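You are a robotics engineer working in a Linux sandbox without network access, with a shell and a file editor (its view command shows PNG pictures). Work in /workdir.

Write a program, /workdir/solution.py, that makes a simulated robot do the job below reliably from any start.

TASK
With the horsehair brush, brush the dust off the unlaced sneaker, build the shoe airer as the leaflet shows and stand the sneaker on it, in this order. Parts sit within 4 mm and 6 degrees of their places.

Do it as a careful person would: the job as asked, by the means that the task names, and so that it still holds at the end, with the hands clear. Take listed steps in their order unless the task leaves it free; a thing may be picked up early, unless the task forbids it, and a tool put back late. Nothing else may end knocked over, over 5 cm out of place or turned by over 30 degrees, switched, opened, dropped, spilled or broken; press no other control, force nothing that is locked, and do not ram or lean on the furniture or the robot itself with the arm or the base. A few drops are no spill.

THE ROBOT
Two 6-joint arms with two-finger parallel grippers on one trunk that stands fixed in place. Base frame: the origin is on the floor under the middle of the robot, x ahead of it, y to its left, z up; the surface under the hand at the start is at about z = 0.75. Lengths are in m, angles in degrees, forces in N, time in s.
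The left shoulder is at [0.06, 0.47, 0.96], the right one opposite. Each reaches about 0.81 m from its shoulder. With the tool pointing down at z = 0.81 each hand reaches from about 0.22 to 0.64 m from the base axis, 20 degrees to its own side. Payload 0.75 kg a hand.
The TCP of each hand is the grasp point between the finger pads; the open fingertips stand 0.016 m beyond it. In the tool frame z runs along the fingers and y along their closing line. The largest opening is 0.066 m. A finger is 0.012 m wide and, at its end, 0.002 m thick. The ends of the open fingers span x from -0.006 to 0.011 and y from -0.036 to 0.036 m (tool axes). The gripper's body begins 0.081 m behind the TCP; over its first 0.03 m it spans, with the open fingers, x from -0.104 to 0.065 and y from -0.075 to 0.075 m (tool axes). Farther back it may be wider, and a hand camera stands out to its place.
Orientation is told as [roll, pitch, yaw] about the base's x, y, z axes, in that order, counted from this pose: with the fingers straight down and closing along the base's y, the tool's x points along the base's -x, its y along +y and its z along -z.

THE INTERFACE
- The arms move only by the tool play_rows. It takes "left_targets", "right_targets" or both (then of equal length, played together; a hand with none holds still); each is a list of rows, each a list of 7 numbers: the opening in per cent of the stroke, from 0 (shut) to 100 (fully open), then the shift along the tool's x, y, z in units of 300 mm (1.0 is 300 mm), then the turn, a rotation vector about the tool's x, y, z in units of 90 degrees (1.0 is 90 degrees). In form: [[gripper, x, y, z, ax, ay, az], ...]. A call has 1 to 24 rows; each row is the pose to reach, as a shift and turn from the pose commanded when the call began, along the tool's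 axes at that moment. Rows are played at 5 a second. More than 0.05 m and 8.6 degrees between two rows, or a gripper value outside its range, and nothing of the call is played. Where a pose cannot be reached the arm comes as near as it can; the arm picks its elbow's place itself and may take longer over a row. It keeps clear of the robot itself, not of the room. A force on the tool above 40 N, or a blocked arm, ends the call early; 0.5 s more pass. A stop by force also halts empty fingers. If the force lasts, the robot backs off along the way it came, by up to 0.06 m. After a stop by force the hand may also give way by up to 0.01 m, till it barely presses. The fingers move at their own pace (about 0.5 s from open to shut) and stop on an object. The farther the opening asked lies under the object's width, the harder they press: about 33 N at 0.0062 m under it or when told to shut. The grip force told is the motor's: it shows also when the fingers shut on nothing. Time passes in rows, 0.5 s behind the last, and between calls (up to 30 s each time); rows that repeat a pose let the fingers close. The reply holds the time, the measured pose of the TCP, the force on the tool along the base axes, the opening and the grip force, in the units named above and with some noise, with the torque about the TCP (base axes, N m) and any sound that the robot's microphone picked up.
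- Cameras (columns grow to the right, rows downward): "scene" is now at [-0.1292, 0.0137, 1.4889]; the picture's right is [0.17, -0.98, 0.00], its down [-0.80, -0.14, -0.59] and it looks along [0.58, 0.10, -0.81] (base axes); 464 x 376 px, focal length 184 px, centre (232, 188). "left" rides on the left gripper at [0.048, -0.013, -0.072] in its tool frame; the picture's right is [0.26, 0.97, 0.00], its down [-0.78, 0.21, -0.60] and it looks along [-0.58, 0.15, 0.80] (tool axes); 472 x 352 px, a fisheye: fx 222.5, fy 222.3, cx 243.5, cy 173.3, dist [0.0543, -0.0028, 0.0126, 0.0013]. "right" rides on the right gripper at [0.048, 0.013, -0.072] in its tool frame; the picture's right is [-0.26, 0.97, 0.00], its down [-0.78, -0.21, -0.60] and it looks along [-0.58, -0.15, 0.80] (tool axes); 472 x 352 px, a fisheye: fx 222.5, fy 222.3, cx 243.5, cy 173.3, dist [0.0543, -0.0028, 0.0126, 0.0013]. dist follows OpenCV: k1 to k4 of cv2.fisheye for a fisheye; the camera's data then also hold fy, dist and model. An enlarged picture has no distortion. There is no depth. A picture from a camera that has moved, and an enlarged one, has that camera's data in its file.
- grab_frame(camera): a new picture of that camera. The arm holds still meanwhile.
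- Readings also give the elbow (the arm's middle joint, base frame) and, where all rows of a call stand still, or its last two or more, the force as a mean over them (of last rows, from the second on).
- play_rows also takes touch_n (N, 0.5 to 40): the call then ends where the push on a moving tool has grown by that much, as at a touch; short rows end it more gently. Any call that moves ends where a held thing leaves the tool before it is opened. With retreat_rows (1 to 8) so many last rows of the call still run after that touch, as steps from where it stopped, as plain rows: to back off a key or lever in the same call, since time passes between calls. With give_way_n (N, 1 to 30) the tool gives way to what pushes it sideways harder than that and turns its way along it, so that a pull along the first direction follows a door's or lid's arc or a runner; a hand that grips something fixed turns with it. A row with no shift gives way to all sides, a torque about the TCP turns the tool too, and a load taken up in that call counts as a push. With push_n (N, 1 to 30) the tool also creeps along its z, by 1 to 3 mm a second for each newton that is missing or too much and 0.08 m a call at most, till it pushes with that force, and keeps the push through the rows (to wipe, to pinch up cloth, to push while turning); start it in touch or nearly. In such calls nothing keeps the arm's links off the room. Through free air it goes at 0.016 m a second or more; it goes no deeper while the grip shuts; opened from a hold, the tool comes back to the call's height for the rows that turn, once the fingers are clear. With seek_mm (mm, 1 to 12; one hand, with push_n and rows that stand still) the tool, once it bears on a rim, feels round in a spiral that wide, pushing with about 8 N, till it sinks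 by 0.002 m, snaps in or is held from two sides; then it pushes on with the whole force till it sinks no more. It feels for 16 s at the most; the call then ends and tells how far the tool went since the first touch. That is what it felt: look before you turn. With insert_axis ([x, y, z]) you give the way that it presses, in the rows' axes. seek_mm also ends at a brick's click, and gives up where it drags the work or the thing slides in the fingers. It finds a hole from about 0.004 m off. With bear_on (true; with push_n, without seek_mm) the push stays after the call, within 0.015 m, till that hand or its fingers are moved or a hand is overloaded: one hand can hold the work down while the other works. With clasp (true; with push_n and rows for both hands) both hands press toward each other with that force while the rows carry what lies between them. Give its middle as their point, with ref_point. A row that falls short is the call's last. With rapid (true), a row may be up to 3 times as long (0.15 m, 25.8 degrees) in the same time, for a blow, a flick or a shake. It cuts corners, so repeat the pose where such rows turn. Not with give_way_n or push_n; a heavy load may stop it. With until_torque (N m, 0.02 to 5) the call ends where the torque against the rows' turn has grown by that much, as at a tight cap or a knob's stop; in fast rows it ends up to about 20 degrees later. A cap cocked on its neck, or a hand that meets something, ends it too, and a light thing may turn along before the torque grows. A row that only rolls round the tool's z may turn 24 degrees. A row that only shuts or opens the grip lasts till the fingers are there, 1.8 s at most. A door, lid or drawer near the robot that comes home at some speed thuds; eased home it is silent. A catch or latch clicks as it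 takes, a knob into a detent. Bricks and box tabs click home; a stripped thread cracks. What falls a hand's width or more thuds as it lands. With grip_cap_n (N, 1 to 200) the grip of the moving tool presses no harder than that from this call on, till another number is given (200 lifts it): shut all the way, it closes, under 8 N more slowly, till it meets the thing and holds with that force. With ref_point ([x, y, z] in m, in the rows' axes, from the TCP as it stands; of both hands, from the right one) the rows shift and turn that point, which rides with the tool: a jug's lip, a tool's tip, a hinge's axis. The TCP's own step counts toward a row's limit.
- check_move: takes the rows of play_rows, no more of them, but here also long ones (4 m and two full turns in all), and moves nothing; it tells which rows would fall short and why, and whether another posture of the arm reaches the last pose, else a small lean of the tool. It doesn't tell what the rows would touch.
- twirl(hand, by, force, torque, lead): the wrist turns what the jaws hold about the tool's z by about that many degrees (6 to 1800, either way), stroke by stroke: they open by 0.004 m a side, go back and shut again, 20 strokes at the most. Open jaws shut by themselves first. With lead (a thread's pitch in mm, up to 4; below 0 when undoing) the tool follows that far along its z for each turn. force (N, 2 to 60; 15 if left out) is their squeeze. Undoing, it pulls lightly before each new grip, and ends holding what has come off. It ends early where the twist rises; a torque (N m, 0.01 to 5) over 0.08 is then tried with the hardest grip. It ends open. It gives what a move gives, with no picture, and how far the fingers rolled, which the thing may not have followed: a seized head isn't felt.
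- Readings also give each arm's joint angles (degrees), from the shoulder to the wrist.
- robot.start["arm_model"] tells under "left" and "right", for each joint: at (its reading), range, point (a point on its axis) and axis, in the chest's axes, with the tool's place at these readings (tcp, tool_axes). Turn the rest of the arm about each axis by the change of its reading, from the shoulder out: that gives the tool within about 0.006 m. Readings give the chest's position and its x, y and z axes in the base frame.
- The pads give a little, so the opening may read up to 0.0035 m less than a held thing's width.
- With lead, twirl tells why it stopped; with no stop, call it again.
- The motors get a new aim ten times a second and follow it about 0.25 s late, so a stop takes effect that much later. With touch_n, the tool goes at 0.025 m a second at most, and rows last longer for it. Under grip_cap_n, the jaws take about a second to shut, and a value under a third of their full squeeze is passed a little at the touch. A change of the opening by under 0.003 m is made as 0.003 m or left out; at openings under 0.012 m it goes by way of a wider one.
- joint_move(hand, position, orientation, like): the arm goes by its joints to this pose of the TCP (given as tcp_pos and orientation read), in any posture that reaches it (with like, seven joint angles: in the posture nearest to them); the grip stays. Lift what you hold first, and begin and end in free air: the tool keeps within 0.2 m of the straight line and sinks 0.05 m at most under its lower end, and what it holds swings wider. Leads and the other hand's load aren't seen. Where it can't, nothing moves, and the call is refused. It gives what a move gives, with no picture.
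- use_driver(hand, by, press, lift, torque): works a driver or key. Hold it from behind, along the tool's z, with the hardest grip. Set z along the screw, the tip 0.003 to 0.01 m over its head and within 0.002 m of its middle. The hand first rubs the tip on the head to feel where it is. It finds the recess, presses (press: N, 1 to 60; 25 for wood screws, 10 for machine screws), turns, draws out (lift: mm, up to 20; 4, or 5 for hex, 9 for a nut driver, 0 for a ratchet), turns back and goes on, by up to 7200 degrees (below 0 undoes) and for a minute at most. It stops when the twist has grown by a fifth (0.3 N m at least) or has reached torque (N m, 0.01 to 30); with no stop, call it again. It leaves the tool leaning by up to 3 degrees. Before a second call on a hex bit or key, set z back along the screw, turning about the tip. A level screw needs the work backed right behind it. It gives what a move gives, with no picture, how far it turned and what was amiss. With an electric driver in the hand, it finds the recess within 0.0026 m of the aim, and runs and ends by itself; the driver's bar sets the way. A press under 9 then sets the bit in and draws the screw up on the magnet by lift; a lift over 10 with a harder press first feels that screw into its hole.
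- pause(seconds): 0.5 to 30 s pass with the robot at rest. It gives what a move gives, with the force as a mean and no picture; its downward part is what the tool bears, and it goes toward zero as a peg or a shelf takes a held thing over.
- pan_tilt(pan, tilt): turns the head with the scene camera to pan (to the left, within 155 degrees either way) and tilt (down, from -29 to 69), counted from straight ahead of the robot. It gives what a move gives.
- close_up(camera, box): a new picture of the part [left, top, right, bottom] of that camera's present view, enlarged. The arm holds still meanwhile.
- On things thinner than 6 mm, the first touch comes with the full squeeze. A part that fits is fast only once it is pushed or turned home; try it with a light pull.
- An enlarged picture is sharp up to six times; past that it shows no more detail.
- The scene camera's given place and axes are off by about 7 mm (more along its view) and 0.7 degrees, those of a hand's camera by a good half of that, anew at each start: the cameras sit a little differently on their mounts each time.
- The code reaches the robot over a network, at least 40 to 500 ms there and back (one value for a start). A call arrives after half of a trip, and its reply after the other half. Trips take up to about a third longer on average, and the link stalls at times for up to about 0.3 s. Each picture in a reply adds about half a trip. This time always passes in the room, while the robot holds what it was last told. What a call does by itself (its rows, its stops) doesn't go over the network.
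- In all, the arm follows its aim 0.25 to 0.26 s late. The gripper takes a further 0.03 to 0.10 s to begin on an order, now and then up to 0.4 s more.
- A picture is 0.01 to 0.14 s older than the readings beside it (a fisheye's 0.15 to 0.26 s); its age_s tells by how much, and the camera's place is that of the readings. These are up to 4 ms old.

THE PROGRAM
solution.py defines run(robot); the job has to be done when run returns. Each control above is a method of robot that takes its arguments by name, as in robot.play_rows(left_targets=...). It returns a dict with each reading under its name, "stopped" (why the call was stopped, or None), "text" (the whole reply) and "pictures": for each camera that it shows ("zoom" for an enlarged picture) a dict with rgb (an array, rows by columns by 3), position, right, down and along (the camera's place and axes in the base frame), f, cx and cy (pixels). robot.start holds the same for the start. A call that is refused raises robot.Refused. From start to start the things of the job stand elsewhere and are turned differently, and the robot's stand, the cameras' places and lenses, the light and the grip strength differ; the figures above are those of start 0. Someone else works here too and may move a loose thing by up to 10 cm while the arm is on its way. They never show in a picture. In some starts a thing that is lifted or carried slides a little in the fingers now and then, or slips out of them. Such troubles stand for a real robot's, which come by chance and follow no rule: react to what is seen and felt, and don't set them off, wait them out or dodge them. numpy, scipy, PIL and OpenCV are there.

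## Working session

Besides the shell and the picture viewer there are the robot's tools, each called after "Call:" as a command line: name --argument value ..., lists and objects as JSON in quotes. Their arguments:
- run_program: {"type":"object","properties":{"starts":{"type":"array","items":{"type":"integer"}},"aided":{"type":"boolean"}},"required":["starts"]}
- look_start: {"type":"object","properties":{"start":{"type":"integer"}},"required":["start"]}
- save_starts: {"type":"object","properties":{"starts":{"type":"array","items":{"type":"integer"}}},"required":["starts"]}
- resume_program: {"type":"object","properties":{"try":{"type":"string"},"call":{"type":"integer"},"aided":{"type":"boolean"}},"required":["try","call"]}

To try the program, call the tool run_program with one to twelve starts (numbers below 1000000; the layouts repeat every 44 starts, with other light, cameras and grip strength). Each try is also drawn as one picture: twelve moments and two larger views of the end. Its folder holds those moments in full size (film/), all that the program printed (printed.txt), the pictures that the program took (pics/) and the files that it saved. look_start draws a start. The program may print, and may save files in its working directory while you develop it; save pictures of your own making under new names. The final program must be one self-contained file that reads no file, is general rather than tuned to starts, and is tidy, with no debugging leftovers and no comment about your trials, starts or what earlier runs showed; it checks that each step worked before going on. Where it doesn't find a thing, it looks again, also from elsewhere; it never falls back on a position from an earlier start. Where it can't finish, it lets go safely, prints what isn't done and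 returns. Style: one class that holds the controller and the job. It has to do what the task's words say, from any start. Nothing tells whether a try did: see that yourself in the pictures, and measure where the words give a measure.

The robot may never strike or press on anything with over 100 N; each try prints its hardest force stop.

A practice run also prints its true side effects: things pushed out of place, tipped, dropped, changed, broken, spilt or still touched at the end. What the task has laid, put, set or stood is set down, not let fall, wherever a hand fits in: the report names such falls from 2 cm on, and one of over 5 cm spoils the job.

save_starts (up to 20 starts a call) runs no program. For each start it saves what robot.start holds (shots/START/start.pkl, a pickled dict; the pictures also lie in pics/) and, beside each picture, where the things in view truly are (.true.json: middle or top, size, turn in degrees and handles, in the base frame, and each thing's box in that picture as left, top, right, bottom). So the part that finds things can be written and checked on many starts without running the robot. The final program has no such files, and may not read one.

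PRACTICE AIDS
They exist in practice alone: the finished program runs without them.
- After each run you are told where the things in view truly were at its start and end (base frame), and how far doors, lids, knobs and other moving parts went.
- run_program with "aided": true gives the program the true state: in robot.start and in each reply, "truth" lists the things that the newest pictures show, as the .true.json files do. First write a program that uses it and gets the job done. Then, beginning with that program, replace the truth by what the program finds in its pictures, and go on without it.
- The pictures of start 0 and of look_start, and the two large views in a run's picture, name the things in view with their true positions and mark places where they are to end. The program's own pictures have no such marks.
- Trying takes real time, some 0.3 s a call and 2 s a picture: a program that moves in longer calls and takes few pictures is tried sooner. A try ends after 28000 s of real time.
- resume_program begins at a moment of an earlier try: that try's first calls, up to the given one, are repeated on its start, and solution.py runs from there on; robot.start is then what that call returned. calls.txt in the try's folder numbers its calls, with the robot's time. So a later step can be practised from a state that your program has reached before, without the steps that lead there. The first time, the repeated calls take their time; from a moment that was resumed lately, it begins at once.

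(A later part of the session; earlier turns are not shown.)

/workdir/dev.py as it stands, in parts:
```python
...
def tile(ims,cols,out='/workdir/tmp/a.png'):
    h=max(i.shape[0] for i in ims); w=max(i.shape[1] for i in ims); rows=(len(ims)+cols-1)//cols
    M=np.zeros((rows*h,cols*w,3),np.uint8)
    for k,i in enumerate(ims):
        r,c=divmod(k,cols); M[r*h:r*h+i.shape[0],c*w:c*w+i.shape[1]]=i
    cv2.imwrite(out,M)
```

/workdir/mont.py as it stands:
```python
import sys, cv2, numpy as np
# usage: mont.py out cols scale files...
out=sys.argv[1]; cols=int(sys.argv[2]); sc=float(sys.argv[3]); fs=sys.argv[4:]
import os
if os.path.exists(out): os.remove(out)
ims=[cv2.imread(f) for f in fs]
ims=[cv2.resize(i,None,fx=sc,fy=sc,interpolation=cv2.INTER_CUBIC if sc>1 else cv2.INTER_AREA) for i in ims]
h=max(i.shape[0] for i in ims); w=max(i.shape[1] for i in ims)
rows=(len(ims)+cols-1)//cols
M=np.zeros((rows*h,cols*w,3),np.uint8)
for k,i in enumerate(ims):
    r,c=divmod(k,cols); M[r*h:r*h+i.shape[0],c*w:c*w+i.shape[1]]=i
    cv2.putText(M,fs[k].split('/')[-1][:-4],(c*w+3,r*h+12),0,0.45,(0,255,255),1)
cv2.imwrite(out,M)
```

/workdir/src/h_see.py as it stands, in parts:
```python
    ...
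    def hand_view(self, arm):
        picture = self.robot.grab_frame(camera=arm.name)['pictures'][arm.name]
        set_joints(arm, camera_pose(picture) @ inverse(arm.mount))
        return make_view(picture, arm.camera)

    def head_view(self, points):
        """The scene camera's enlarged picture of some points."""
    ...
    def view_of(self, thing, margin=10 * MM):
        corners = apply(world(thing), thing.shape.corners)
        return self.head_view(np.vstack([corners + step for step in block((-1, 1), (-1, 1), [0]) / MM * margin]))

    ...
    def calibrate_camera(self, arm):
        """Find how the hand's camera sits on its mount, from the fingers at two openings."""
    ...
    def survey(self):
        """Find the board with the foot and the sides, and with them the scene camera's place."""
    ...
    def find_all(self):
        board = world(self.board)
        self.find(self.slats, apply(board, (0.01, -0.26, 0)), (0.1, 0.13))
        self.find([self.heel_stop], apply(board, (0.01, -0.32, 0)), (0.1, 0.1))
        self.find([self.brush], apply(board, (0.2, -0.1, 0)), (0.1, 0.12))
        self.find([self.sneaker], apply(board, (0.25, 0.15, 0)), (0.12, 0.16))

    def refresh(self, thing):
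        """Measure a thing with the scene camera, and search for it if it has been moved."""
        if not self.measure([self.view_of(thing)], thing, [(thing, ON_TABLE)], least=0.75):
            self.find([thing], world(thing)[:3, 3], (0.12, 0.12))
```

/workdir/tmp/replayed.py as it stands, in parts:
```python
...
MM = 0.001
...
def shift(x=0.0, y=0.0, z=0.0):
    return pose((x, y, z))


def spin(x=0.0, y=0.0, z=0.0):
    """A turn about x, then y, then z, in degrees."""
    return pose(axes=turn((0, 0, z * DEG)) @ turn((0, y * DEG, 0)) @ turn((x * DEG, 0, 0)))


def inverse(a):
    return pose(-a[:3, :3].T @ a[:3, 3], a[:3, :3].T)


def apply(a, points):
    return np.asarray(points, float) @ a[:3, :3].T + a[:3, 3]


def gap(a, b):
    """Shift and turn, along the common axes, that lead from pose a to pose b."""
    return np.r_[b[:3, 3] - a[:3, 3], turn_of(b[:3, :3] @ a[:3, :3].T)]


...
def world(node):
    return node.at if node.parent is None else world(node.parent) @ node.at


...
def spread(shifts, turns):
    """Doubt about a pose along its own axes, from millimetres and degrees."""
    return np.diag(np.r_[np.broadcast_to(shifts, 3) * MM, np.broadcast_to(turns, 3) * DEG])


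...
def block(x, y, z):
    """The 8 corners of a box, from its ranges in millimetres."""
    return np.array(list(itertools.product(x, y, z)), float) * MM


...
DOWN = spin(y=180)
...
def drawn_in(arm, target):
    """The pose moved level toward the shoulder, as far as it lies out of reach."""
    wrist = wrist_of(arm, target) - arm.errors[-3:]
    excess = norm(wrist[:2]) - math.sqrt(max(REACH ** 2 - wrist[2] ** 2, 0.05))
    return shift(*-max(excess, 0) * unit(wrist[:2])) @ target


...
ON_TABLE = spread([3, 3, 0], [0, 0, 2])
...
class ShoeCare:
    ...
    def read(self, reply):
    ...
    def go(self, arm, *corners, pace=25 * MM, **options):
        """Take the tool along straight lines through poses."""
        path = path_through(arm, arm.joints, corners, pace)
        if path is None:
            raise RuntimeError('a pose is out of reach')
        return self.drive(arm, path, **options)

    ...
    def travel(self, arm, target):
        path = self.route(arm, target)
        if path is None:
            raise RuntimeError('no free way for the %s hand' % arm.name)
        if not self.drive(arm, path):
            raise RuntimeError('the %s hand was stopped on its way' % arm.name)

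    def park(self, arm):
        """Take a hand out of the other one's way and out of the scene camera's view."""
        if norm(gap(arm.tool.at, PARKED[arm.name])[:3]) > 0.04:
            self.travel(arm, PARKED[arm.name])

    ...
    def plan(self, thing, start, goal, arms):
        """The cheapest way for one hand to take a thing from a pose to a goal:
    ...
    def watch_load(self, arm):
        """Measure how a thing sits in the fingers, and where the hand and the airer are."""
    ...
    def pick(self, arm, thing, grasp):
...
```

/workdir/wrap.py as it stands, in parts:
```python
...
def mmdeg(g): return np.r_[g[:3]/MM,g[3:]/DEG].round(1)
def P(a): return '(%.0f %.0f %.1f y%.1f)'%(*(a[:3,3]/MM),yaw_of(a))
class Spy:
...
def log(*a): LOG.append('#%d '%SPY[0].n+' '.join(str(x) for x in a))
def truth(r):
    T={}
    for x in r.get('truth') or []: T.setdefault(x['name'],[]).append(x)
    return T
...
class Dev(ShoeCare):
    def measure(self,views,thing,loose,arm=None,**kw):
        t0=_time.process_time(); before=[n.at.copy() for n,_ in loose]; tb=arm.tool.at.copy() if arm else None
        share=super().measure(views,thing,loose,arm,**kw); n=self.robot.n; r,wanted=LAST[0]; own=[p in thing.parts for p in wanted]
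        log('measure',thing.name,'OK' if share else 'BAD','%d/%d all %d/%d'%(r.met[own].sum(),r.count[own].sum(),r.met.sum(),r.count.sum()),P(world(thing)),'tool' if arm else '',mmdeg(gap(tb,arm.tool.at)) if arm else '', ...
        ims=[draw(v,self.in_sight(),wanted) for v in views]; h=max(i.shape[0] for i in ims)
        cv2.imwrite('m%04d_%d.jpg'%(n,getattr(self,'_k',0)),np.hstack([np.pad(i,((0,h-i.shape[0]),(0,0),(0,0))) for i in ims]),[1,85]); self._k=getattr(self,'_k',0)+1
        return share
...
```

```bash
cd /workdir && cat wrap.py e6.py mk.sh replay.py dev.py e5.py
```

```text
# ======== dev wrapper
import pickle, traceback, time as _time
np.set_printoptions(precision=2,suppress=True,linewidth=200)
def mmdeg(g): return np.r_[g[:3]/MM,g[3:]/DEG].round(1)
def P(a): return '(%.0f %.0f %.1f y%.1f)'%(*(a[:3,3]/MM),yaw_of(a))
class Spy:
    def __init__(s,robot): s._r=robot; s.start=robot.start; s.Refused=robot.Refused; s.log=[('start',{},robot.start)]; s.n=0
    def __getattr__(s,name):
        def f(**kw):
            r=getattr(s._r,name)(**kw); s.log.append((name,kw,r)); s.n+=1
            if r.get('stopped'): log('STOP',r['stopped'][:150])
            return r
        return f
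LOG=[]; SPY=[None]
def log(*a): LOG.append('#%d '%SPY[0].n+' '.join(str(x) for x in a))
def truth(r):
    T={}
    for x in r.get('truth') or []: T.setdefault(x['name'],[]).append(x)
    return T
def draw(view,things,wanted=None,s=2,gamma=.7):
    im=(255*(view.rgb[:,:,::-1]/255.)**gamma).astype(np.uint8); im=cv2.resize(im,None,fx=s,fy=s,interpolation=cv2.INTER_CUBIC)
    e=visible_edges(view,things,wanted or things)
    if len(e.points):
      for p,c in zip(project(view,e.points)[0],e.contrast):
        x,y=np.round((p+.5)*s-.5).astype(int); im[y:y+2,x:x+2]=(0,0,255) if norm(c)>.2 else (255,255,0)
    return im
_fit=fit; LAST=[None]
def fit(views,things,wanted,free,tries=1):
    r=_fit(views,things,wanted,free,tries); LAST[0]=(r,wanted); return r
class Dev(ShoeCare):
    def measure(self,views,thing,loose,arm=None,**kw):
        t0=_time.process_time(); before=[n.at.copy() for n,_ in loose]; tb=arm.tool.at.copy() if arm else None
        share=super().measure(views,thing,loose,arm,**kw); n=self.robot.n; r,wanted=LAST[0]; own=[p in thing.parts for p in wanted]
        log('measure',thing.name,'OK' if share else 'BAD','%d/%d all %d/%d'%(r.met[own].sum(),r.count[own].sum(),r.met.sum(),r.count.sum()),P(world(thing)),'tool' if arm else '',mmdeg(gap(tb,arm.tool.at)) if arm else '',*['%s%s'%(getattr(x,'name',''),mmdeg(gap(b,x.at))) for b,(x,_) in zip(before,loose)][:2],'%.1fs'%(_time.process_time()-t0))
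        ims=[draw(v,self.in_sight(),wanted) for v in views]; h=max(i.shape[0] for i in ims)
        cv2.imwrite('m%04d_%d.jpg'%(n,getattr(self,'_k',0)),np.hstack([np.pad(i,((0,h-i.shape[0]),(0,0),(0,0))) for i in ims]),[1,85]); self._k=getattr(self,'_k',0)+1
        return share
def run(robot):
    spy=SPY[0]=Spy(robot); s=Dev(spy)
    try: experiment(s,truth(robot.start))
    except Exception: print(traceback.format_exc()); log(traceback.format_exc())
    finally:
        pickle.dump(spy.log,open('log.pkl','wb')); open('dev.txt','w').write('\n'.join(LOG)+'\n')
def start(s):
    L,R=s.arms
    for a in s.arms: s.calibrate_camera(a)
    s.go(R,drawn_in(R,shift(z=1.13-R.tool.at[2,3])@R.tool.at)); s.park(R); s.park(L); s.survey(); s.find_all()
    log([(k.name,P(world(k))) for k in s.known])
def experiment(s,T):
    start(s); L,R=s.arms
    for k in (1,0):
        t=s.sides[k]; s.refresh(t); c,arm,g,tn=s.plan(t,world(t),s.slot(k),s.arms); log('plan',c,arm.name,mmdeg(gap(DOWN,g)))
        s.pick(arm,t,g); s.put(arm,lambda:s.slot(k),.014); s.park(arm)
        t.parent=s.foot; t.at=inverse(world(s.foot))@s.slot(k); s.measure([s.view_of(s.foot)],t,[(t,spread([.5,1,2],[.5,2,.2])),(s.foot,ON_TABLE)])
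    for t,k in ((s.slats[0],5),(s.slats[1],4)):
        t=max([x for x in s.slats if x.parent is None],key=lambda x:x.at[1,3])
        s.refresh(t); c,arm,g,tn=s.plan(t,world(t),s.notch(k),s.arms); log('plan',c,arm.name,mmdeg(gap(DOWN,g)))
        s.pick(arm,t,g); s.put(arm,lambda:s.notch(k)@tn,.012); s.park(arm); attach(t,s.foot); s.measure([s.view_of(s.foot)],t,[(t,spread([2,1,2],[.5,1,.5])),(s.foot,ON_TABLE)]); log(mmdeg(gap(s.notch(k)@tn,world(t))))
#!/bin/bash
# mk.sh [exp]  -> solution.py ; with an experiment file the dev wrapper is appended
cd /workdir
if [ -n "$1" ]; then cat src/[a-y]_*.py wrap.py $1 > solution.py; else cat src/[a-z]_*.py > solution.py; fi
python3 -m py_compile solution.py && wc -l solution.py
# replay.py run exp [snippet]: feed a run's logged replies to the present code
import sys,pickle,glob,os
run_,exp=sys.argv[1:3]
src=''.join(open(f).read() for f in sorted(glob.glob('/workdir/src/[a-y]_*.py')))+open('/workdir/wrap.py').read()+open('/workdir/'+exp).read()
open('/workdir/tmp/replayed.py','w').write(src); exec(compile(src,'/workdir/tmp/replayed.py','exec'))
LG=pickle.load(open(f'/workdir/runs/{run_}/log.pkl','rb'))
class End(Exception): pass
class Fake:
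    Refused=KeyError
    def __init__(s): s.start=LG[0][2]; s.i=0
    def __getattr__(s,name):
        def f(**kw):
            s.i+=1
            if s.i>=len(LG) or s.i>STOP or LG[s.i][0]!=name: raise End('log ends/diverges at %d: %s'%(s.i,name))
            return LG[s.i][2]
        return f
STOP=int(os.environ.get('STOP',1e9))
os.makedirs('/workdir/tmp/rp',exist_ok=True); os.chdir('/workdir/tmp/rp'); [os.remove(f) for f in glob.glob('*')]
if os.environ.get('PRE'): exec(os.environ['PRE'])
spy=SPY[0]=Spy(Fake()); s=Dev(spy)
try: experiment(s,truth(LG[0][2]))
except End as e: print(e)
except Exception: print(traceback.format_exc()[-900:])
print('\n'.join(LOG[-int(os.environ.get('N',30)):]))
if len(sys.argv)>3: exec(sys.argv[3])
import glob,pickle,sys,time
for _f in sorted(glob.glob('/workdir/src/[a-f]_*.py')): exec(compile(open(_f).read(),_f,'exec'))
np.set_printoptions(precision=2,suppress=True,linewidth=220)
def log(run): return pickle.load(open(f'/workdir/runs/{run}/log.pkl','rb'))
def allpics(L): return [(i,k,p) for i,(n,kw,r) in enumerate(L) for k,p in r['pictures'].items()]
def truth(r):
    T={}
    for x in r.get('truth') or []: T.setdefault(x['name'],[]).append(x)
    return T
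def mmdeg(g): return np.r_[g[:3]/MM,g[3:]/DEG]
def draw(view,things,wanted=None,s=2,gamma=.7,box=None):
    im=(255*(view.rgb[:,:,::-1]/255.)**gamma).astype(np.uint8); im=cv2.resize(im,None,fx=s,fy=s,interpolation=cv2.INTER_CUBIC)
    e=visible_edges(view,things,wanted or things); px=project(view,e.points)[0]
    for p,c in zip(px,e.contrast):
        x,y=np.round((p+.5)*s-.5).astype(int); im[y:y+2,x:x+2]=(0,0,255) if norm(c)>.2 else (255,255,0)
    return im if box is None else im[int(box[1]*s):int(box[3]*s),int(box[0]*s):int(box[2]*s)]
def tile(ims,cols,out='/workdir/tmp/a.png'):
    h=max(i.shape[0] for i in ims); w=max(i.shape[1] for i in ims); rows=(len(ims)+cols-1)//cols
    M=np.zeros((rows*h,cols*w,3),np.uint8)
    for k,i in enumerate(ims):
        r,c=divmod(k,cols); M[r*h:r*h+i.shape[0],c*w:c*w+i.shape[1]]=i
    cv2.imwrite(out,M)
def experiment(s,T):
    L,R=s.arms
    for a in s.arms: s.calibrate_camera(a)
    s.go(R,drawn_in(R,shift(z=1.13-R.tool.at[2,3])@R.tool.at)); s.park(R); s.park(L); s.survey()
    B=s.board.at; ims=[]
    def look(arm,aim,d,dist,half):
        d=unit(np.array(d,float)); best=None
        for roll in range(0,360,20):
            x=unit(np.cross(d,(0,0,1.))); C=pose(aim-d*dist,np.array([x,np.cross(d,x),d]).T)@spin(z=roll)@spin(x=-12)
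            t=C@inverse(arm.camera.at); q=joints_for(arm,t)
            if q is None or t[2,2]>-.1: continue
            if (best is None or -t[2,2]>best[0]) and s.clearance(arm,q,STROKE)>.022: best=(-t[2,2],t)
        if not best: log('none'); return
        s.travel(arm,best[1]); v=s.hand_view(arm); ims.append(v.rgb); c=project(v,aim)[0]
        for h,o in half:
            h=np.array([472,352])*h; z=s.robot.close_up(camera=arm.name,box=np.r_[c+o-h,c+o+h].tolist())['pictures']['zoom']; ims.append(z['rgb'])
    try: look(R,apply(B,(-.05,-.55,.07)),(.7,0,-.75),.22,[(.15,0)]); look(R,apply(B,(-.05,-.70,.07)),(.7,0,-.75),.22,[(.15,0)])
    except RuntimeError as e: log(e)
    pickle.dump(ims,open('ims.pkl','wb'))
```

View /workdir/start0/pics/000_scene.png

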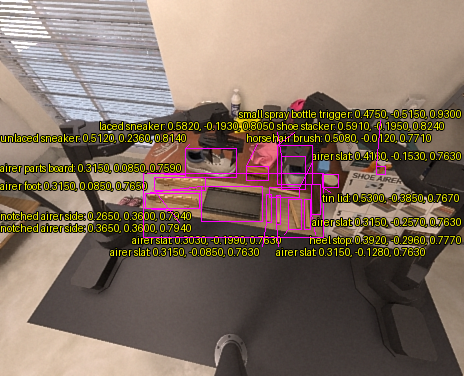

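```bash
cd /workdir && ls runs runs/015_start4 | head -80; cat runs/015_start4/printed.txt | head -30; cat shots/0/pics/*scene*.true.json | head -c 5000
```

```text
runs:
002_start1
003_start1
004_start11
004_start17
005_start2
006_start0
006_start12
006_start17
006_start4
006_start8
007_start11
008_start0
009_start0
010_start0
011_start3
012_start11
012_start12
013_start17
014_start4
015_start4

runs/015_start4:
calls.txt
dev.txt
film
film.png
log.pkl
m0016_0.jpg
m0021_1.jpg
m0024_2.jpg
m0026_3.jpg
m0032_4.jpg
m0035_5.jpg
m0038_6.jpg
m0041_7.jpg
m0044_8.jpg
m0047_9.jpg
m0050_10.jpg
m0053_11.jpg
m0056_12.jpg
m0059_13.jpg
m0062_14.jpg
m0065_15.jpg
m0068_16.jpg
m0071_17.jpg
m0074_18.jpg
m0079_19.jpg
m0080_20.jpg
m0083_21.jpg
m0085_22.jpg
m0091_23.jpg
m0094_24.jpg
m0097_25.jpg
m0100_26.jpg
m0103_27.jpg
m0106_28.jpg
m0109_29.jpg
m0112_30.jpg
m0115_31.jpg
m0120_32.jpg
m0121_33.jpg
m0123_34.jpg
m0125_35.jpg
m0131_36.jpg
m0134_37.jpg
m0137_38.jpg
m0141_39.jpg
m0142_40.jpg
m0144_41.jpg
m0146_42.jpg
m0152_43.jpg
m0155_44.jpg
m0158_45.jpg
m0162_46.jpg
pics
printed.txt
solution.py
{"time_s": 0.0, "things": [{"name": "horsehair brush", "centre": [0.508, -0.012, 0.771], "size": [0.108, 0.04, 0.043], "yaw": -95.0, "tilt": 0, "foot_top_z": [0.75, 0.793], "box": [246, 166, 268, 180]}, {"name": "unlaced sneaker", "centre": [0.512, 0.236, 0.814], "size": [0.267, 0.107, 0.128], "yaw": -89.0, "tilt": 0, "foot_top_z": [0.75, 0.878], "box": [185, 148, 236, 177]}, {"name": "notched airer side", "centre": [0.265, 0.36, 0.794], "size": [0.25, 0.008, 0.076], "yaw": -90.0, "tilt": 0, "foot_top_z": [0.756, 0.832], "box": [145, 193, 199, 208]}, {"name": "notched airer side", "centre": [0.365, 0.36, 0.794], "size": [0.25, 0.008, 0.076], "yaw": -90.0, "tilt": 0, "foot_top_z": [0.756, 0.832], "box": [154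, 177, 205, 190]}, {"name": "heel stop", "centre": [0.392, -0.296, 0.777], "size": [0.015, 0.144, 0.042], "yaw": -89.0, "tilt": 0, "foot_top_z": [0.756, 0.798], "box": [311, 184, 320, 214]}, {"name": "airer slat", "centre": [0.315, -0.257, 0.763], "size": [0.015, 0.144, 0.015], "yaw": -90.0, "tilt": 0, "foot_top_z": [0.756, 0.771], "box": [304, 199, 310, 229]}, {"name": "airer slat", "centre": [0.416, -0.153, 0.763], "size": [0.015, 0.144, 0.015], "yaw": 174.0, "tilt": 0, "foot_top_z": [0.756, 0.771], "box": [269, 187, 299, 197]}, {"name": "airer slat", "centre": [0.303, -0.199, 0.763], "size": [0.015, 0.144, 0.015], "yaw": -75.0, "tilt": 0, "foot_top_z": [0.756, 0.771], "box": [288, 199, 301, 229]}, {"name": "airer slat", "centre": [0.315, -0.128, 0.763], "size": [0.015, 0.144, 0.015], "yaw": -90.0, "tilt": 0, "foot_top_z": [0.756, 0.771], "box": [276, 195, 280, 224]}, {"name": "airer slat", "centre": [0.315, -0.085, 0.763], "size": [0.015, 0.144, 0.015], "yaw": -90.0, "tilt": 0, "foot_top_z": [0.756, 0.771], "box": [266, 194, 271, 222]}, {"name": "airer foot", "centre": [0.315, 0.085, 0.765], "size": [0.27, 0.15, 0.018], "yaw": -90.0, "tilt": 0, "foot_top_z": [0.756, 0.774], "box": [201, 186, 262, 221]}, {"name": "airer parts board", "centre": [0.315, 0.085, 0.759], "size": [0.81, 0.235, 0.018], "yaw": -90.0, "tilt": 0, "foot_top_z": [0.75, 0.768], "box": [143, 173, 323, 237]}, {"name": "shoe stacker", "centre": [0.591, -0.195, 0.824], "size": [0.147, 0.235, 0.148], "yaw": -92.0, "tilt": 0, "foot_top_z": [0.75, 0.898], "box": [277, 145, 312, 184]}, {"name": "laced sneaker", "centre": [0.582, -0.193, 0.805], "size": [0.267, 0.107, 0.11], "yaw": 6.0, "tilt": 0, "foot_top_z": [0.75, 0.86], "box": [281, 156, 305, 189]}, {"name": "tin lid", "centre": [0.53, -0.385, 0.767],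 "size": [0.078, 0.077, 0.011], "yaw": -80.0, "tilt": 0, "foot_top_z": [0.761, 0.772], "box": [322, 174, 338, 187]}, {"name": "small spray bottle trigger", "centre": [0.475, -0.515, 0.93], "handles": [[0.468, -0.517, 0.925]], "moves": "turns", "axis": [0.17, -0.98, 0.0], "pivot": [0.479, -0.515, 0.953], "now": -0.0, "shut_open": [0.0, 20.0], "box": [376, 166, 385, 174]}]}
```

```bash
cd /workdir && cat e4.py; ls runs/012_start11 runs/012_start12 | head -40; cat > tmp/s1.py <<'E'
from dev import *
S=pickle.load(open('/workdir/runs/012_start11/shots.pkl','rb'))
print(type(S),len(S)); 
x=S[0] if isinstance(S,list) else S
print(type(x), x.keys() if hasattr(x,'keys') else [type(y) for y in x])
E
./py tmp/s1.py; cat snk0.py | head -30
```

```text
def experiment(s,T):
    L,R=s.arms
    for a in s.arms:
        r=s.calibrate_camera(a); log(a.name,r.met,r.count,mmdeg(gap(a.mount,a.camera.at)))
    s.go(R,shift(z=1.13-R.tool.at[2,3])@R.tool.at); s.park(R); s.park(L); s.survey()
    f=T['airer foot'][0]['centre']; off=world(s.foot)[:3,3]-f; off[2]=0; log('off',off/MM)
    k=T['unlaced sneaker'][0]; S=shift(*(np.r_[k['centre'][:2],.75]+off))@spin(z=k['yaw']); log('sneaker',P(S))
    box=frame(S,None,make_shape([block((-134,134),(-54,54),(0,128))])); s.room.append(box)
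    shots=[]
    def keep(v,tag): shots.append(dict(rgb=v.rgb.astype(np.uint8),f=v.f,dist=v.dist,focal=v.focal,centre=v.centre,at=inverse(S)@world(v.camera),tag=tag))
    keep(s.view_of(box),'scene')
    s.travel(L,world(s.foot)@shift(0,.1,.15)@DOWN); s.measure([s.hand_view(L)],s.foot,[],L,tries=64)
    s.grip(L,STROKE)
    for az,el,dist,tx in [(0,88,.30,0),(0,88,.22,-.06),(0,25,.22,.08),(0,50,.22,.08),(45,25,.25,.04),(90,20,.27,0),(90,50,.27,0),(135,30,.25,-.04),(180,25,.22,-.08),(180,55,.22,-.06),(225,30,.25,-.04),(270,20,.27,0),(270,50,.27,0),(315,25,.25,.04)]:
        aim=apply(S,(tx,0,.06)); best=None
        for de,dd in itertools.product((0,10,20),(0,.04,-.03)):
            d=-S[:3,:3]@[math.cos(az*DEG)*math.cos((el+de)*DEG),math.sin(az*DEG)*math.cos((el+de)*DEG),math.sin((el+de)*DEG)]
            for roll in range(0,360,20):
                x=unit(np.cross(d,(0,0,1.))); C=pose(aim-d*(dist+dd),np.array([x,np.cross(d,x),d]).T)@spin(z=roll)@spin(x=-16)
                t=C@inverse(L.camera.at); q=joints_for(L,t)
                if q is None or t[2,2]>-.3: continue
                sc=-t[2,2]
                if (best is None or sc>best[0]) and s.clearance(L,q,STROKE)>.022: best=(sc,t)
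            if best: break
        if not best: log('skip',az,el); continue
        try: s.travel(L,best[1])
        except RuntimeError as e: log(e,az,el); continue
        v=s.hand_view(L); s.measure([v],s.foot,[],L,least=.5); keep(v,(az,el+de,'full'))
        px=project(v,apply(S,box.shape.corners))[0]; c=(px.min(0)+px.max(0))/2; half=np.array([472,352])*.22; c=np.clip(c,half,np.array([472,352])-half)
        z=s.robot.close_up(camera='left',box=np.r_[c-half,c+half].tolist())['pictures']['zoom']; keep(make_view(z,L.camera),(az,el+de,'zoom'))
    pickle.dump(shots,open('shots.pkl','wb'))
runs/012_start11:
calls.txt
dev.txt
film
film.png
log.pkl
m0016_0.jpg
m0019_1.jpg
m0022_2.jpg
m0025_3.jpg
m0028_4.jpg
m0031_5.jpg
m0034_6.jpg
m0039_7.jpg
m0042_8.jpg
m0045_9.jpg
m0050_10.jpg
m0053_11.jpg
m0056_12.jpg
pics
printed.txt
shots.pkl
solution.py

runs/012_start12:
calls.txt
dev.txt
film
film.png
log.pkl
pics
printed.txt
solution.py
<class 'list'> 23
<class 'dict'> dict_keys(['rgb', 'f', 'dist', 'focal', 'centre', 'at', 'tag'])
from dev import *
S=pickle.load(open('runs/012_start11/shots.pkl','rb'))
def V(s):
    p=dict(rgb=s['rgb'],f=s['f'],cx=s['centre'][0]+.5,cy=s['centre'][1]+.5); return make_view(p,frame(s['at'].copy()))
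VS={k:V(s) for k,s in enumerate(S) if s['dist'] is None}
def ray(v,px):
    d=np.r_[(np.array(px,float)-v.centre)/v.focal,1]; return v.camera.at[:3,3],unit(v.camera.at[:3,:3]@d)
def tri(obs):
    A=0;b=0
    for k,px in obs.items():
        o,d=ray(VS[k],px); M=np.eye(3)-np.outer(d,d); A=A+M; b=b+M@o
    X=np.linalg.solve(A,b); return X,[float(norm(project(VS[k],X)[0]-px).round(1)) for k,px in obs.items()]
OFF={0:(0,0),2:(472,0),4:(944,0),6:(1416,0),8:(0,472),10:(472,472),12:(944,472),14:(1416,472),16:(0,944),18:(472,944),20:(944,944),22:(1416,944)}
def T(**o): 
    return tri({int(k[1:]):np.array(p)-OFF[int(k[1:])] for k,p in o.items()})
if __name__=='__main__':
  for n,r in dict(L1=T(v2=(680,183),v4=(1128,67),v6=(1597,207),v8=(332,629),v0=(329,166),v20=(1103,1222)),
    L2=T(v2=(668,211),v4=(1112,108),v6=(1575,232),v8=(300,629),v0=(307,155),v20=(1131,1234)),
    L3=T(v2=(657,238),v4=(1101,150),v6=(1560,259),v8=(267,633),v0=(285,146)),
    L4=T(v2=(655,263),v4=(1091,190),v6=(1544,282),v8=(237,640),v0=(262,132)),
    L5=T(v8=(204,655),v6=(1528,318),v4=(1081,224)),
    R1=T(v2=(750,182),v4=(1231,65),v6=(1674,236),v8=(347,706),v0=(323,211),v20=(1090,1164),v22=(1665,1246)),
    R2=T(v2=(762,210),v4=(1248,107),v6=(1674,268),v8=(324,732),v0=(297,214),v20=(1118,1156),v22=(1696,1260)),
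    R3=T(v2=(772,238),v4=(1264,146),v6=(1673,297),v8=(301,755),v0=(271,214),v20=(1147,1155),v22=(1723,1276),v18=(675,1217)),
    R4=T(v2=(775,262),v4=(1274,183),v6=(1666,320),v8=(281,774),v0=(245,210),v20=(1177,1158),v22=(1743,1294),v18=(703,1229)),
    R5=T(v0=(219,206),v20=(1209,1163),v22=(1764,1312),v18=(734,1244)),
    label=T(v2=(716,279),v4=(1181,204),v6=(1599,324),v8=(244,727),v0=(237,163),v20=(1195,1220),v22=(1703,1323)),
    patch=T(v6=(1660,68),v8=(434,588),v0=(425,202),v22=(1519,1166)),
    tongue=T(v2=(716,346),v4=(1182,293),v8=(170,745),v20=(1267,1245))).items(): print(n,r[0]/MM,r[1])
  # carve
```

```bash
cd /workdir && cat > tmp/s1.py <<'E'
from dev import *
S=pickle.load(open('/workdir/runs/012_start11/shots.pkl','rb'))
ims=[(255*(s['rgb'][:,:,::-1]/255.)**.8).astype(np.uint8) for s in S if s['dist'] is None]
tile(ims,4)
E
./py tmp/s1.py
```

```text
(no output)
```

View /workdir/tmp/a.png

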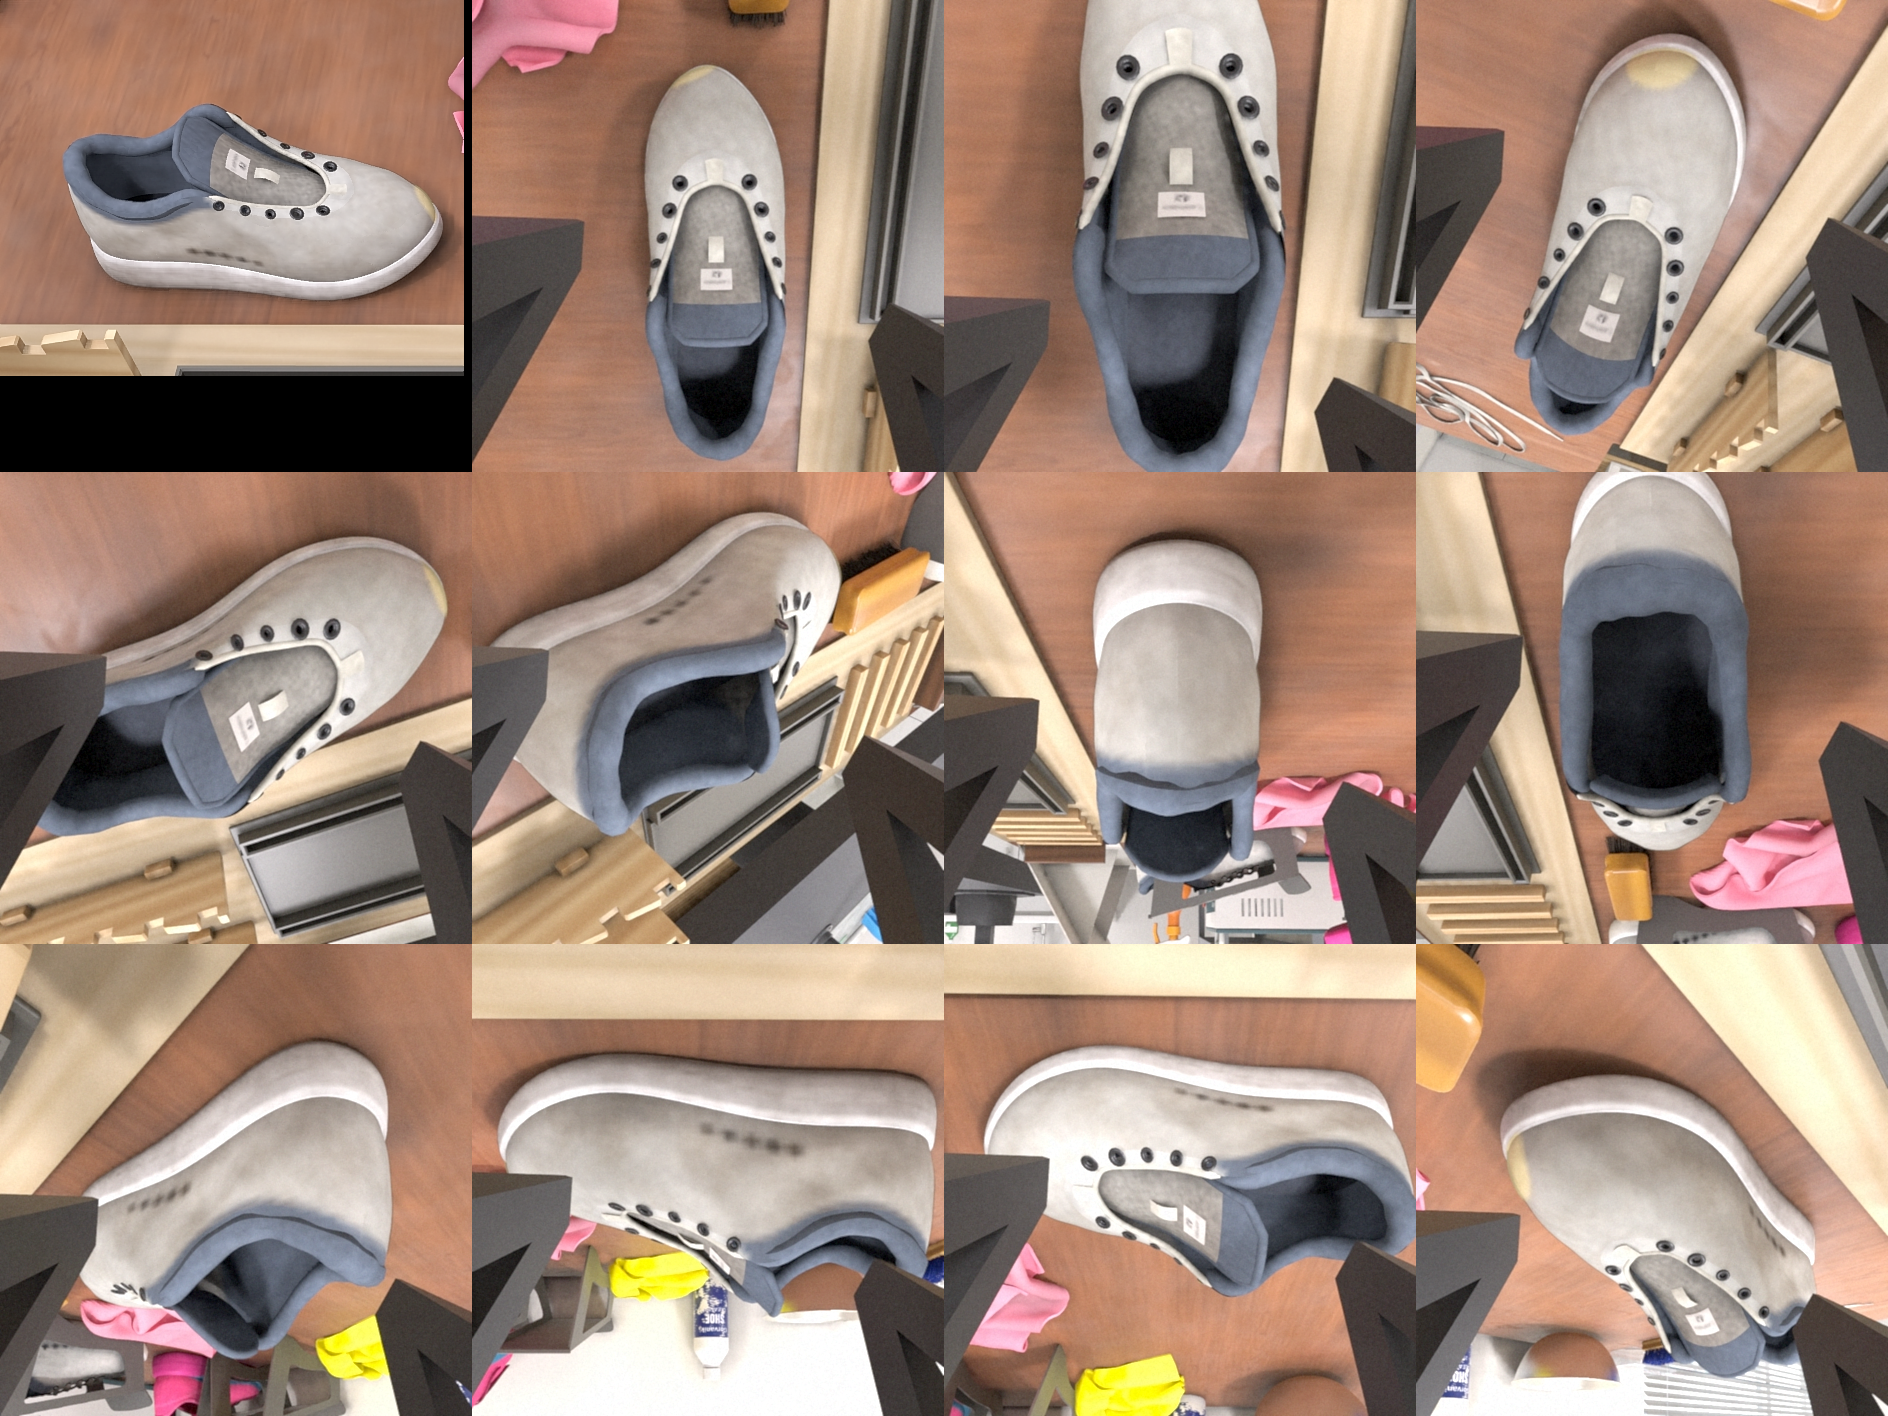

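```bash
cd /workdir && cat > tmp/s2.py <<'E'
import json,glob,math
for k in range(20):
    T={}
    for f in glob.glob(f'shots/{k}/pics/*.true.json'):
        for t in json.load(open(f))['things']: T.setdefault(t['name'],t)
    s,b,f=T.get('unlaced sneaker'),T.get('horsehair brush'),T['airer foot']
    toe=(s['centre'][0]+.12*math.cos(math.radians(s['yaw'])),s['centre'][1]+.12*math.sin(math.radians(s['yaw'])))
    d=lambda p,y:round(math.hypot(p[0]-.06,p[1]-y),2)
    print(k,'foot',f['centre'][:2],'snk',s['centre'][:2],s['yaw'],'toe L/R',d(toe,.47),d(toe,-.47),'snkL',d(s['centre'],.47),'brush',b and (b['centre'][:2],b['yaw'],d(b['centre'],.47),d(b['centre'],-.47),b['size'][2]))
E
./py tmp/s2.py
```

```text
0 foot [0.315, 0.085] snk [0.512, 0.236] -89.0 toe L/R 0.58 0.74 snkL 0.51 brush ([0.508, -0.012], -95.0, 0.66, 0.64, 0.043)
1 foot [0.315, 0.085] snk [0.572, 0.218] 118.0 toe L/R 0.48 0.92 snkL 0.57 brush ([0.479, -0.039], -91.0, 0.66, 0.6, 0.043)
2 foot [0.365, 0.085] snk [0.558, 0.239] -89.0 toe L/R 0.61 0.77 snkL 0.55 brush ([0.543, -0.002], -105.0, 0.68, 0.67, 0.043)
3 foot [0.315, -0.015] snk [0.524, 0.118] -86.0 toe L/R 0.67 0.67 snkL 0.58 brush ([0.49, -0.107], -72.0, 0.72, 0.56, 0.043)
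4 foot [0.315, 0.085] snk [0.571, 0.218] 58.0 toe L/R 0.59 0.98 snkL 0.57 brush ([0.496, -0.023], -79.0, 0.66, 0.62, 0.043)
5 foot [0.315, -0.015] snk [0.544, 0.123] 99.0 toe L/R 0.52 0.85 snkL 0.6 brush ([0.502, -0.135], -80.0, 0.75, 0.55, 0.043)
6 foot [0.315, 0.035] snk [0.555, 0.139] -74.0 toe L/R 0.69 0.72 snkL 0.6 brush ([0.481, -0.094], -87.0, 0.7, 0.56, 0.043)
7 foot [0.365, -0.015] snk [0.596, 0.215] 82.0 toe L/R 0.57 0.98 snkL 0.59 brush ([0.551, -0.112], -97.0, 0.76, 0.61, 0.043)
8 foot [0.315, 0.035] snk [0.579, 0.115] 0.0 toe L/R 0.73 0.87 snkL 0.63 brush ([0.496, -0.069], -103.0, 0.69, 0.59, 0.043)
9 foot [0.315, 0.035] snk [0.538, 0.137] 101.0 toe L/R 0.5 0.86 snkL 0.58 brush ([0.51, -0.096], -81.0, 0.72, 0.59, 0.043)
10 foot [0.315, 0.035] snk [0.557, 0.207] 111.0 toe L/R 0.48 0.91 snkL 0.56 brush ([0.476, -0.084], -94.0, 0.69, 0.57, 0.043)
11 foot [0.315, 0.185] snk [0.511, 0.273] -89.0 toe L/R 0.55 0.77 snkL 0.49 brush ([0.485, 0.055], -88.0, 0.59, 0.68, 0.043)
12 foot [0.315, 0.185] snk [0.533, 0.345] 97.0 toe L/R 0.46 1.04 snkL 0.49 brush ([0.505, 0.12], -106.0, 0.57, 0.74, 0.043)
13 foot [0.315, 0.085] snk [0.572, 0.184] -94.0 toe L/R 0.65 0.73 snkL 0.59 brush ([0.508, -0.029], -104.0, 0.67, 0.63, 0.043)
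14 foot [0.365, 0.085] snk [0.599, 0.194] -103.0 toe L/R 0.65 0.75 snkL 0.61 brush ([0.532, -0.024], -97.0, 0.68, 0.65, 0.043)
15 foot [0.315, 0.085] snk [0.575, 0.238] -96.0 toe L/R 0.61 0.77 snkL 0.56 brush ([0.51, -0.028], -91.0, 0.67, 0.63, 0.043)
16 foot [0.365, 0.085] snk [0.575, 0.223] -89.0 toe L/R 0.63 0.77 snkL 0.57 brush ([0.559, 0.013], -81.0, 0.68, 0.69, 0.043)
17 foot [0.415, 0.085] snk [0.651, 0.27] 89.0 toe L/R 0.6 1.04 snkL 0.62 brush ([0.587, -0.017], -86.0, 0.72, 0.69, 0.043)
18 foot [0.315, 0.085] snk [0.551, 0.297] -77.0 toe L/R 0.59 0.83 snkL 0.52 brush ([0.495, -0.046], 84.0, 0.67, 0.61, 0.043)
19 foot [0.415, 0.035] snk [0.628, 0.183] -85.0 toe L/R 0.71 0.79 snkL 0.64 brush ([0.602, -0.083], 86.0, 0.77, 0.67, 0.043)
```

```bash
cd /workdir && python3 - <<'E'
s=open('wrap.py').read()
s=s.replace('''def run(robot):
    spy=SPY[0]=Spy(robot); s=Dev(spy)
    try: experiment(s,truth(robot.start))''','''def checkpoint(s,name):
    pickle.dump({k:v for k,v in s.__dict__.items() if k!='robot'},open('cp_%s.pkl'%name,'wb')); log('CHECKPOINT',name)
def start(s):
    L,R=s.arms
    for a in s.arms: s.calibrate_camera(a)
    s.go(R,drawn_in(R,shift(z=1.13-R.tool.at[2,3])@R.tool.at)); s.park(R); s.park(L); s.survey(); s.find_all()
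    log([(k.name,P(world(k))) for k in s.known])
def shot(name,*views):
    ims=[(255*(v.rgb[:,:,::-1]/255.)**.8).astype(np.uint8) for v in views]; h=max(i.shape[0] for i in ims)
    cv2.imwrite('s_%s.png'%name,np.hstack([np.pad(i,((0,h-i.shape[0]),(0,0),(0,0))) for i in ims]))
def run(robot):
    spy=SPY[0]=Spy(robot)
    if 'RESUME' in globals(): s=Dev.__new__(Dev); s.__dict__.update(pickle.load(open(RESUME,'rb'))); s.robot=spy
    else: s=Dev(spy)
    try: experiment(s,truth(robot.start))''')
open('wrap.py','w').write(s)
E
cat > e7.py <<'E'
def experiment(s,T):
    start(s); L,R=s.arms; K=s.sneaker; B=s.brush
    checkpoint(s,'start')
    toe=lambda: s.head_view(apply(world(K),block((40,135),(-50,50),(20,70))))
    shot('0',s.view_of(K),toe())
    site=lambda: world(K)@shift(.115,.010,.049)@spin(y=38)@spin(z=90)
    c,arm,g,tn=s.plan(B,world(B),site()@shift(z=.02),[L]); log('plan',c,mmdeg(gap(DOWN,g)))
    s.pick(L,B,g); log('width',L.width); s.watch_load(L)
    tool=lambda at: at@tn@inverse(L.hold.at@B.at)
    s.travel(L,tool(site()@shift(z=.04)))
    s.measure([s.hand_view(L),s.view_of(K)],K,[(K,ON_TABLE),(L.hold,spread([2,.4,2],[.7,2,.5]))],L)
    checkpoint(s,'over')
    log('f0',L.force)
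    for z in (.01,.005,0,-.003,-.006,-.009):
        s.go(L,tool(site()@shift(z=z)),pace=4*MM,rest=2); log(z,mmdeg(gap(np.eye(4),inverse(site()@tn)@world(B))),L.force)
    shot('1',s.hand_view(L),toe())
    for k in range(3):
        s.go(L,*[tool(site()@shift(x=x,z=-.009)) for x in (.025,-.025,.025,-.025,0)],pace=12*MM); log(mmdeg(gap(np.eye(4),inverse(site()@tn)@world(B))),L.force)
        s.go(L,tool(site()@shift(z=.05))); v=s.hand_view(L)
        s.go(L,shift(.0,.1,.05)@tool(site()@shift(z=.05))); shot('2%d'%k,v,toe()); s.refresh(K)
        s.go(L,tool(site()@shift(z=.05)),tool(site()@shift(z=.01)))
E
./mk.sh e7.py
```

```text
1147 solution.py
```

Call:
run_program --starts '[12]' --aided true

```text
start 12: the program ran to its end; ended at 48 s after 28 calls; force stops 0; side effects: none; picture: runs/016_start12/film.png
truly, at the start (base frame, m): horsehair brush middle [0.505, 0.12, 0.771], turned -106.0 degrees; unlaced sneaker middle [0.533, 0.345, 0.814], turned 97.0 degrees; notched airer side middle [0.265, 0.46, 0.794], turned -90.0 degrees; notched airer side middle [0.365, 0.46, 0.794], turned -90.0 degrees; heel stop middle [0.315, -0.2, 0.777], turned -90.0 degrees; airer slat middle [0.315, -0.157, 0.763], turned -90.0 degrees; airer slat middle [0.315, -0.114, 0.763], turned -90.0 degrees; airer slat middle [0.315, -0.071, 0.763], turned -90.0 degrees; airer slat middle [0.315, -0.028, 0.763], turned -90.0 degrees; airer slat middle [0.315, 0.015, 0.763], turned -90.0 degrees; airer foot middle [0.315, 0.185, 0.765], turned -90.0 degrees; airer parts board middle [0.315, 0.185, 0.759], turned -90.0 degrees; shoe stacker middle [0.591, -0.095, 0.824], turned -92.0 degrees; laced sneaker middle [0.582, -0.093, 0.805], turned 6.0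 degrees; small spray bottle trigger middle [0.475, -0.415, 0.93], turned to -0.0 degrees (shut 0.0, open 20.0)
truly, at the end (base frame, m): horsehair brush middle [0.505, 0.12, 0.771], turned -106.0 degrees; unlaced sneaker middle [0.533, 0.345, 0.814], turned 97.0 degrees; notched airer side middle [0.265, 0.46, 0.794], turned -90.0 degrees; notched airer side middle [0.365, 0.46, 0.794], turned -90.0 degrees; heel stop middle [0.315, -0.2, 0.777], turned -90.0 degrees; airer slat middle [0.315, -0.157, 0.763], turned -90.0 degrees; airer slat middle [0.315, -0.114, 0.763], turned -90.0 degrees; airer slat middle [0.315, -0.071, 0.763], turned -90.0 degrees; airer slat middle [0.315, -0.028, 0.763], turned -90.0 degrees; airer slat middle [0.315, 0.015, 0.763], turned -90.0 degrees; microfibre cloth middle [0.67, 0.053, 0.762], its own corners [[0.602, -0.001, 0.757], [0.682, 0.115, 0.768], [0.786, 0.076, 0.752], [0.646, 0.141, 0.768]], 44% lying open; airer foot middle [0.315, 0.185, 0.765], turned -90.0 degrees; airer parts board middle [0.315, 0.185, 0.759], turned -90.0 degrees; laced sneaker middle [0.582, -0.093, 0.805], turned 6.0 degrees; shoe stacker middle [0.591, -0.095, 0.824], turned -92.0 degrees; small spray bottle trigger middle [0.475, -0.415, 0.93], turned to -0.0 degrees (shut 0.0, open 20.0)
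truly, parts that move: small spray bottle trigger turns from 0 (shut) to 20 (open) degrees: -0 at the start, -0 to -0 on the way, -0 at the end; shoe dryer switch turns from -8 (shut) to 8 (open) degrees: -8 at the start, -8 to -8 on the way, -8 at the end
Traceback (most recent call last):
  File "solution.py", line 1123, in run
    try: experiment(s,truth(robot.start))
         ~~~~~~~~~~^^^^^^^^^^^^^^^^^^^^^^
  File "solution.py", line 1134, in experiment
    s.pick(L,B,g); log('width',L.width); s.watch_load(L)
    ~~~~~~^^^^^^^
  File "solution.py", line 1027, in pick
    raise RuntimeError('the fingers met something beside the %s' % thing.name)
RuntimeError: the fingers met something beside the brush
```

```bash
cd /workdir && cut -c1-220 runs/016_start12/dev.txt | head -20; ls runs/016_start12; python3 mont.py tmp/a.png 2 1 runs/016_start12/m002[3-9]*.jpg
```

```text
#16 measure foot OK 1051/1090 all 1562/1652 (315 193 756.0 y0.3)   board[-0.3  3.2  0.   0.   0.   0.3] [-8.9 -0.8 16.4  0.1  0.2 -0.2] 0.6s
#20 [('board', '(315 193 756.0 y0.3)'), ('foot', '(315 193 756.0 y0.3)'), ('side', '(263 468 756.0 y0.3)'), ('side', '(363 469 756.0 y0.3)'), ('slat', '(316 -63 756.0 y0.4)'), ('slat', '(316 -20 756.0 y0.2)'), ('slat', '
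#20 CHECKPOINT start
#22 plan 5.562387344002452 [ -4.2   0.   38.9   0.    0.  180. ]
#25 measure brush OK 72/81 all 324/336 (505 131 750.4 y73.7) tool [ 5.   4.7  0.9  5.1 -3.6 -1.9] brush[ 0.3  1.4  0.4  0.6 -0.3 -0. ] 0.1s
#27 measure brush OK 81/91 all 301/323 (505 131 751.1 y73.6) tool [-0.   0.4 -1.8  0.3 -0.3 -0.2] brush[ 0.3  0.4  0.7  0.5 -0.2 -0.1] 0.1s
#28 STOP stopped in row 4 (left hand): the force on the tool changed by as much as was asked; the commanded pose now lies on the row's line, as far along as th
#28 Traceback (most recent call last):
  File "solution.py", line 1123, in run
    try: experiment(s,truth(robot.start))
         ~~~~~~~~~~^^^^^^^^^^^^^^^^^^^^^^
  File "solution.py", line 1134, in experiment
    s.pick(L,B,g); log('width',L.width); s.watch_load(L)
    ~~~~~~^^^^^^^
  File "solution.py", line 1027, in pick
    raise RuntimeError('the fingers met something beside the %s' % thing.name)
RuntimeError: the fingers met something beside the brush

calls.txt
cp_start.pkl
dev.txt
film
film.png
log.pkl
m0016_0.jpg
m0025_1.jpg
m0027_2.jpg
pics
printed.txt
s_0.png
solution.py
```

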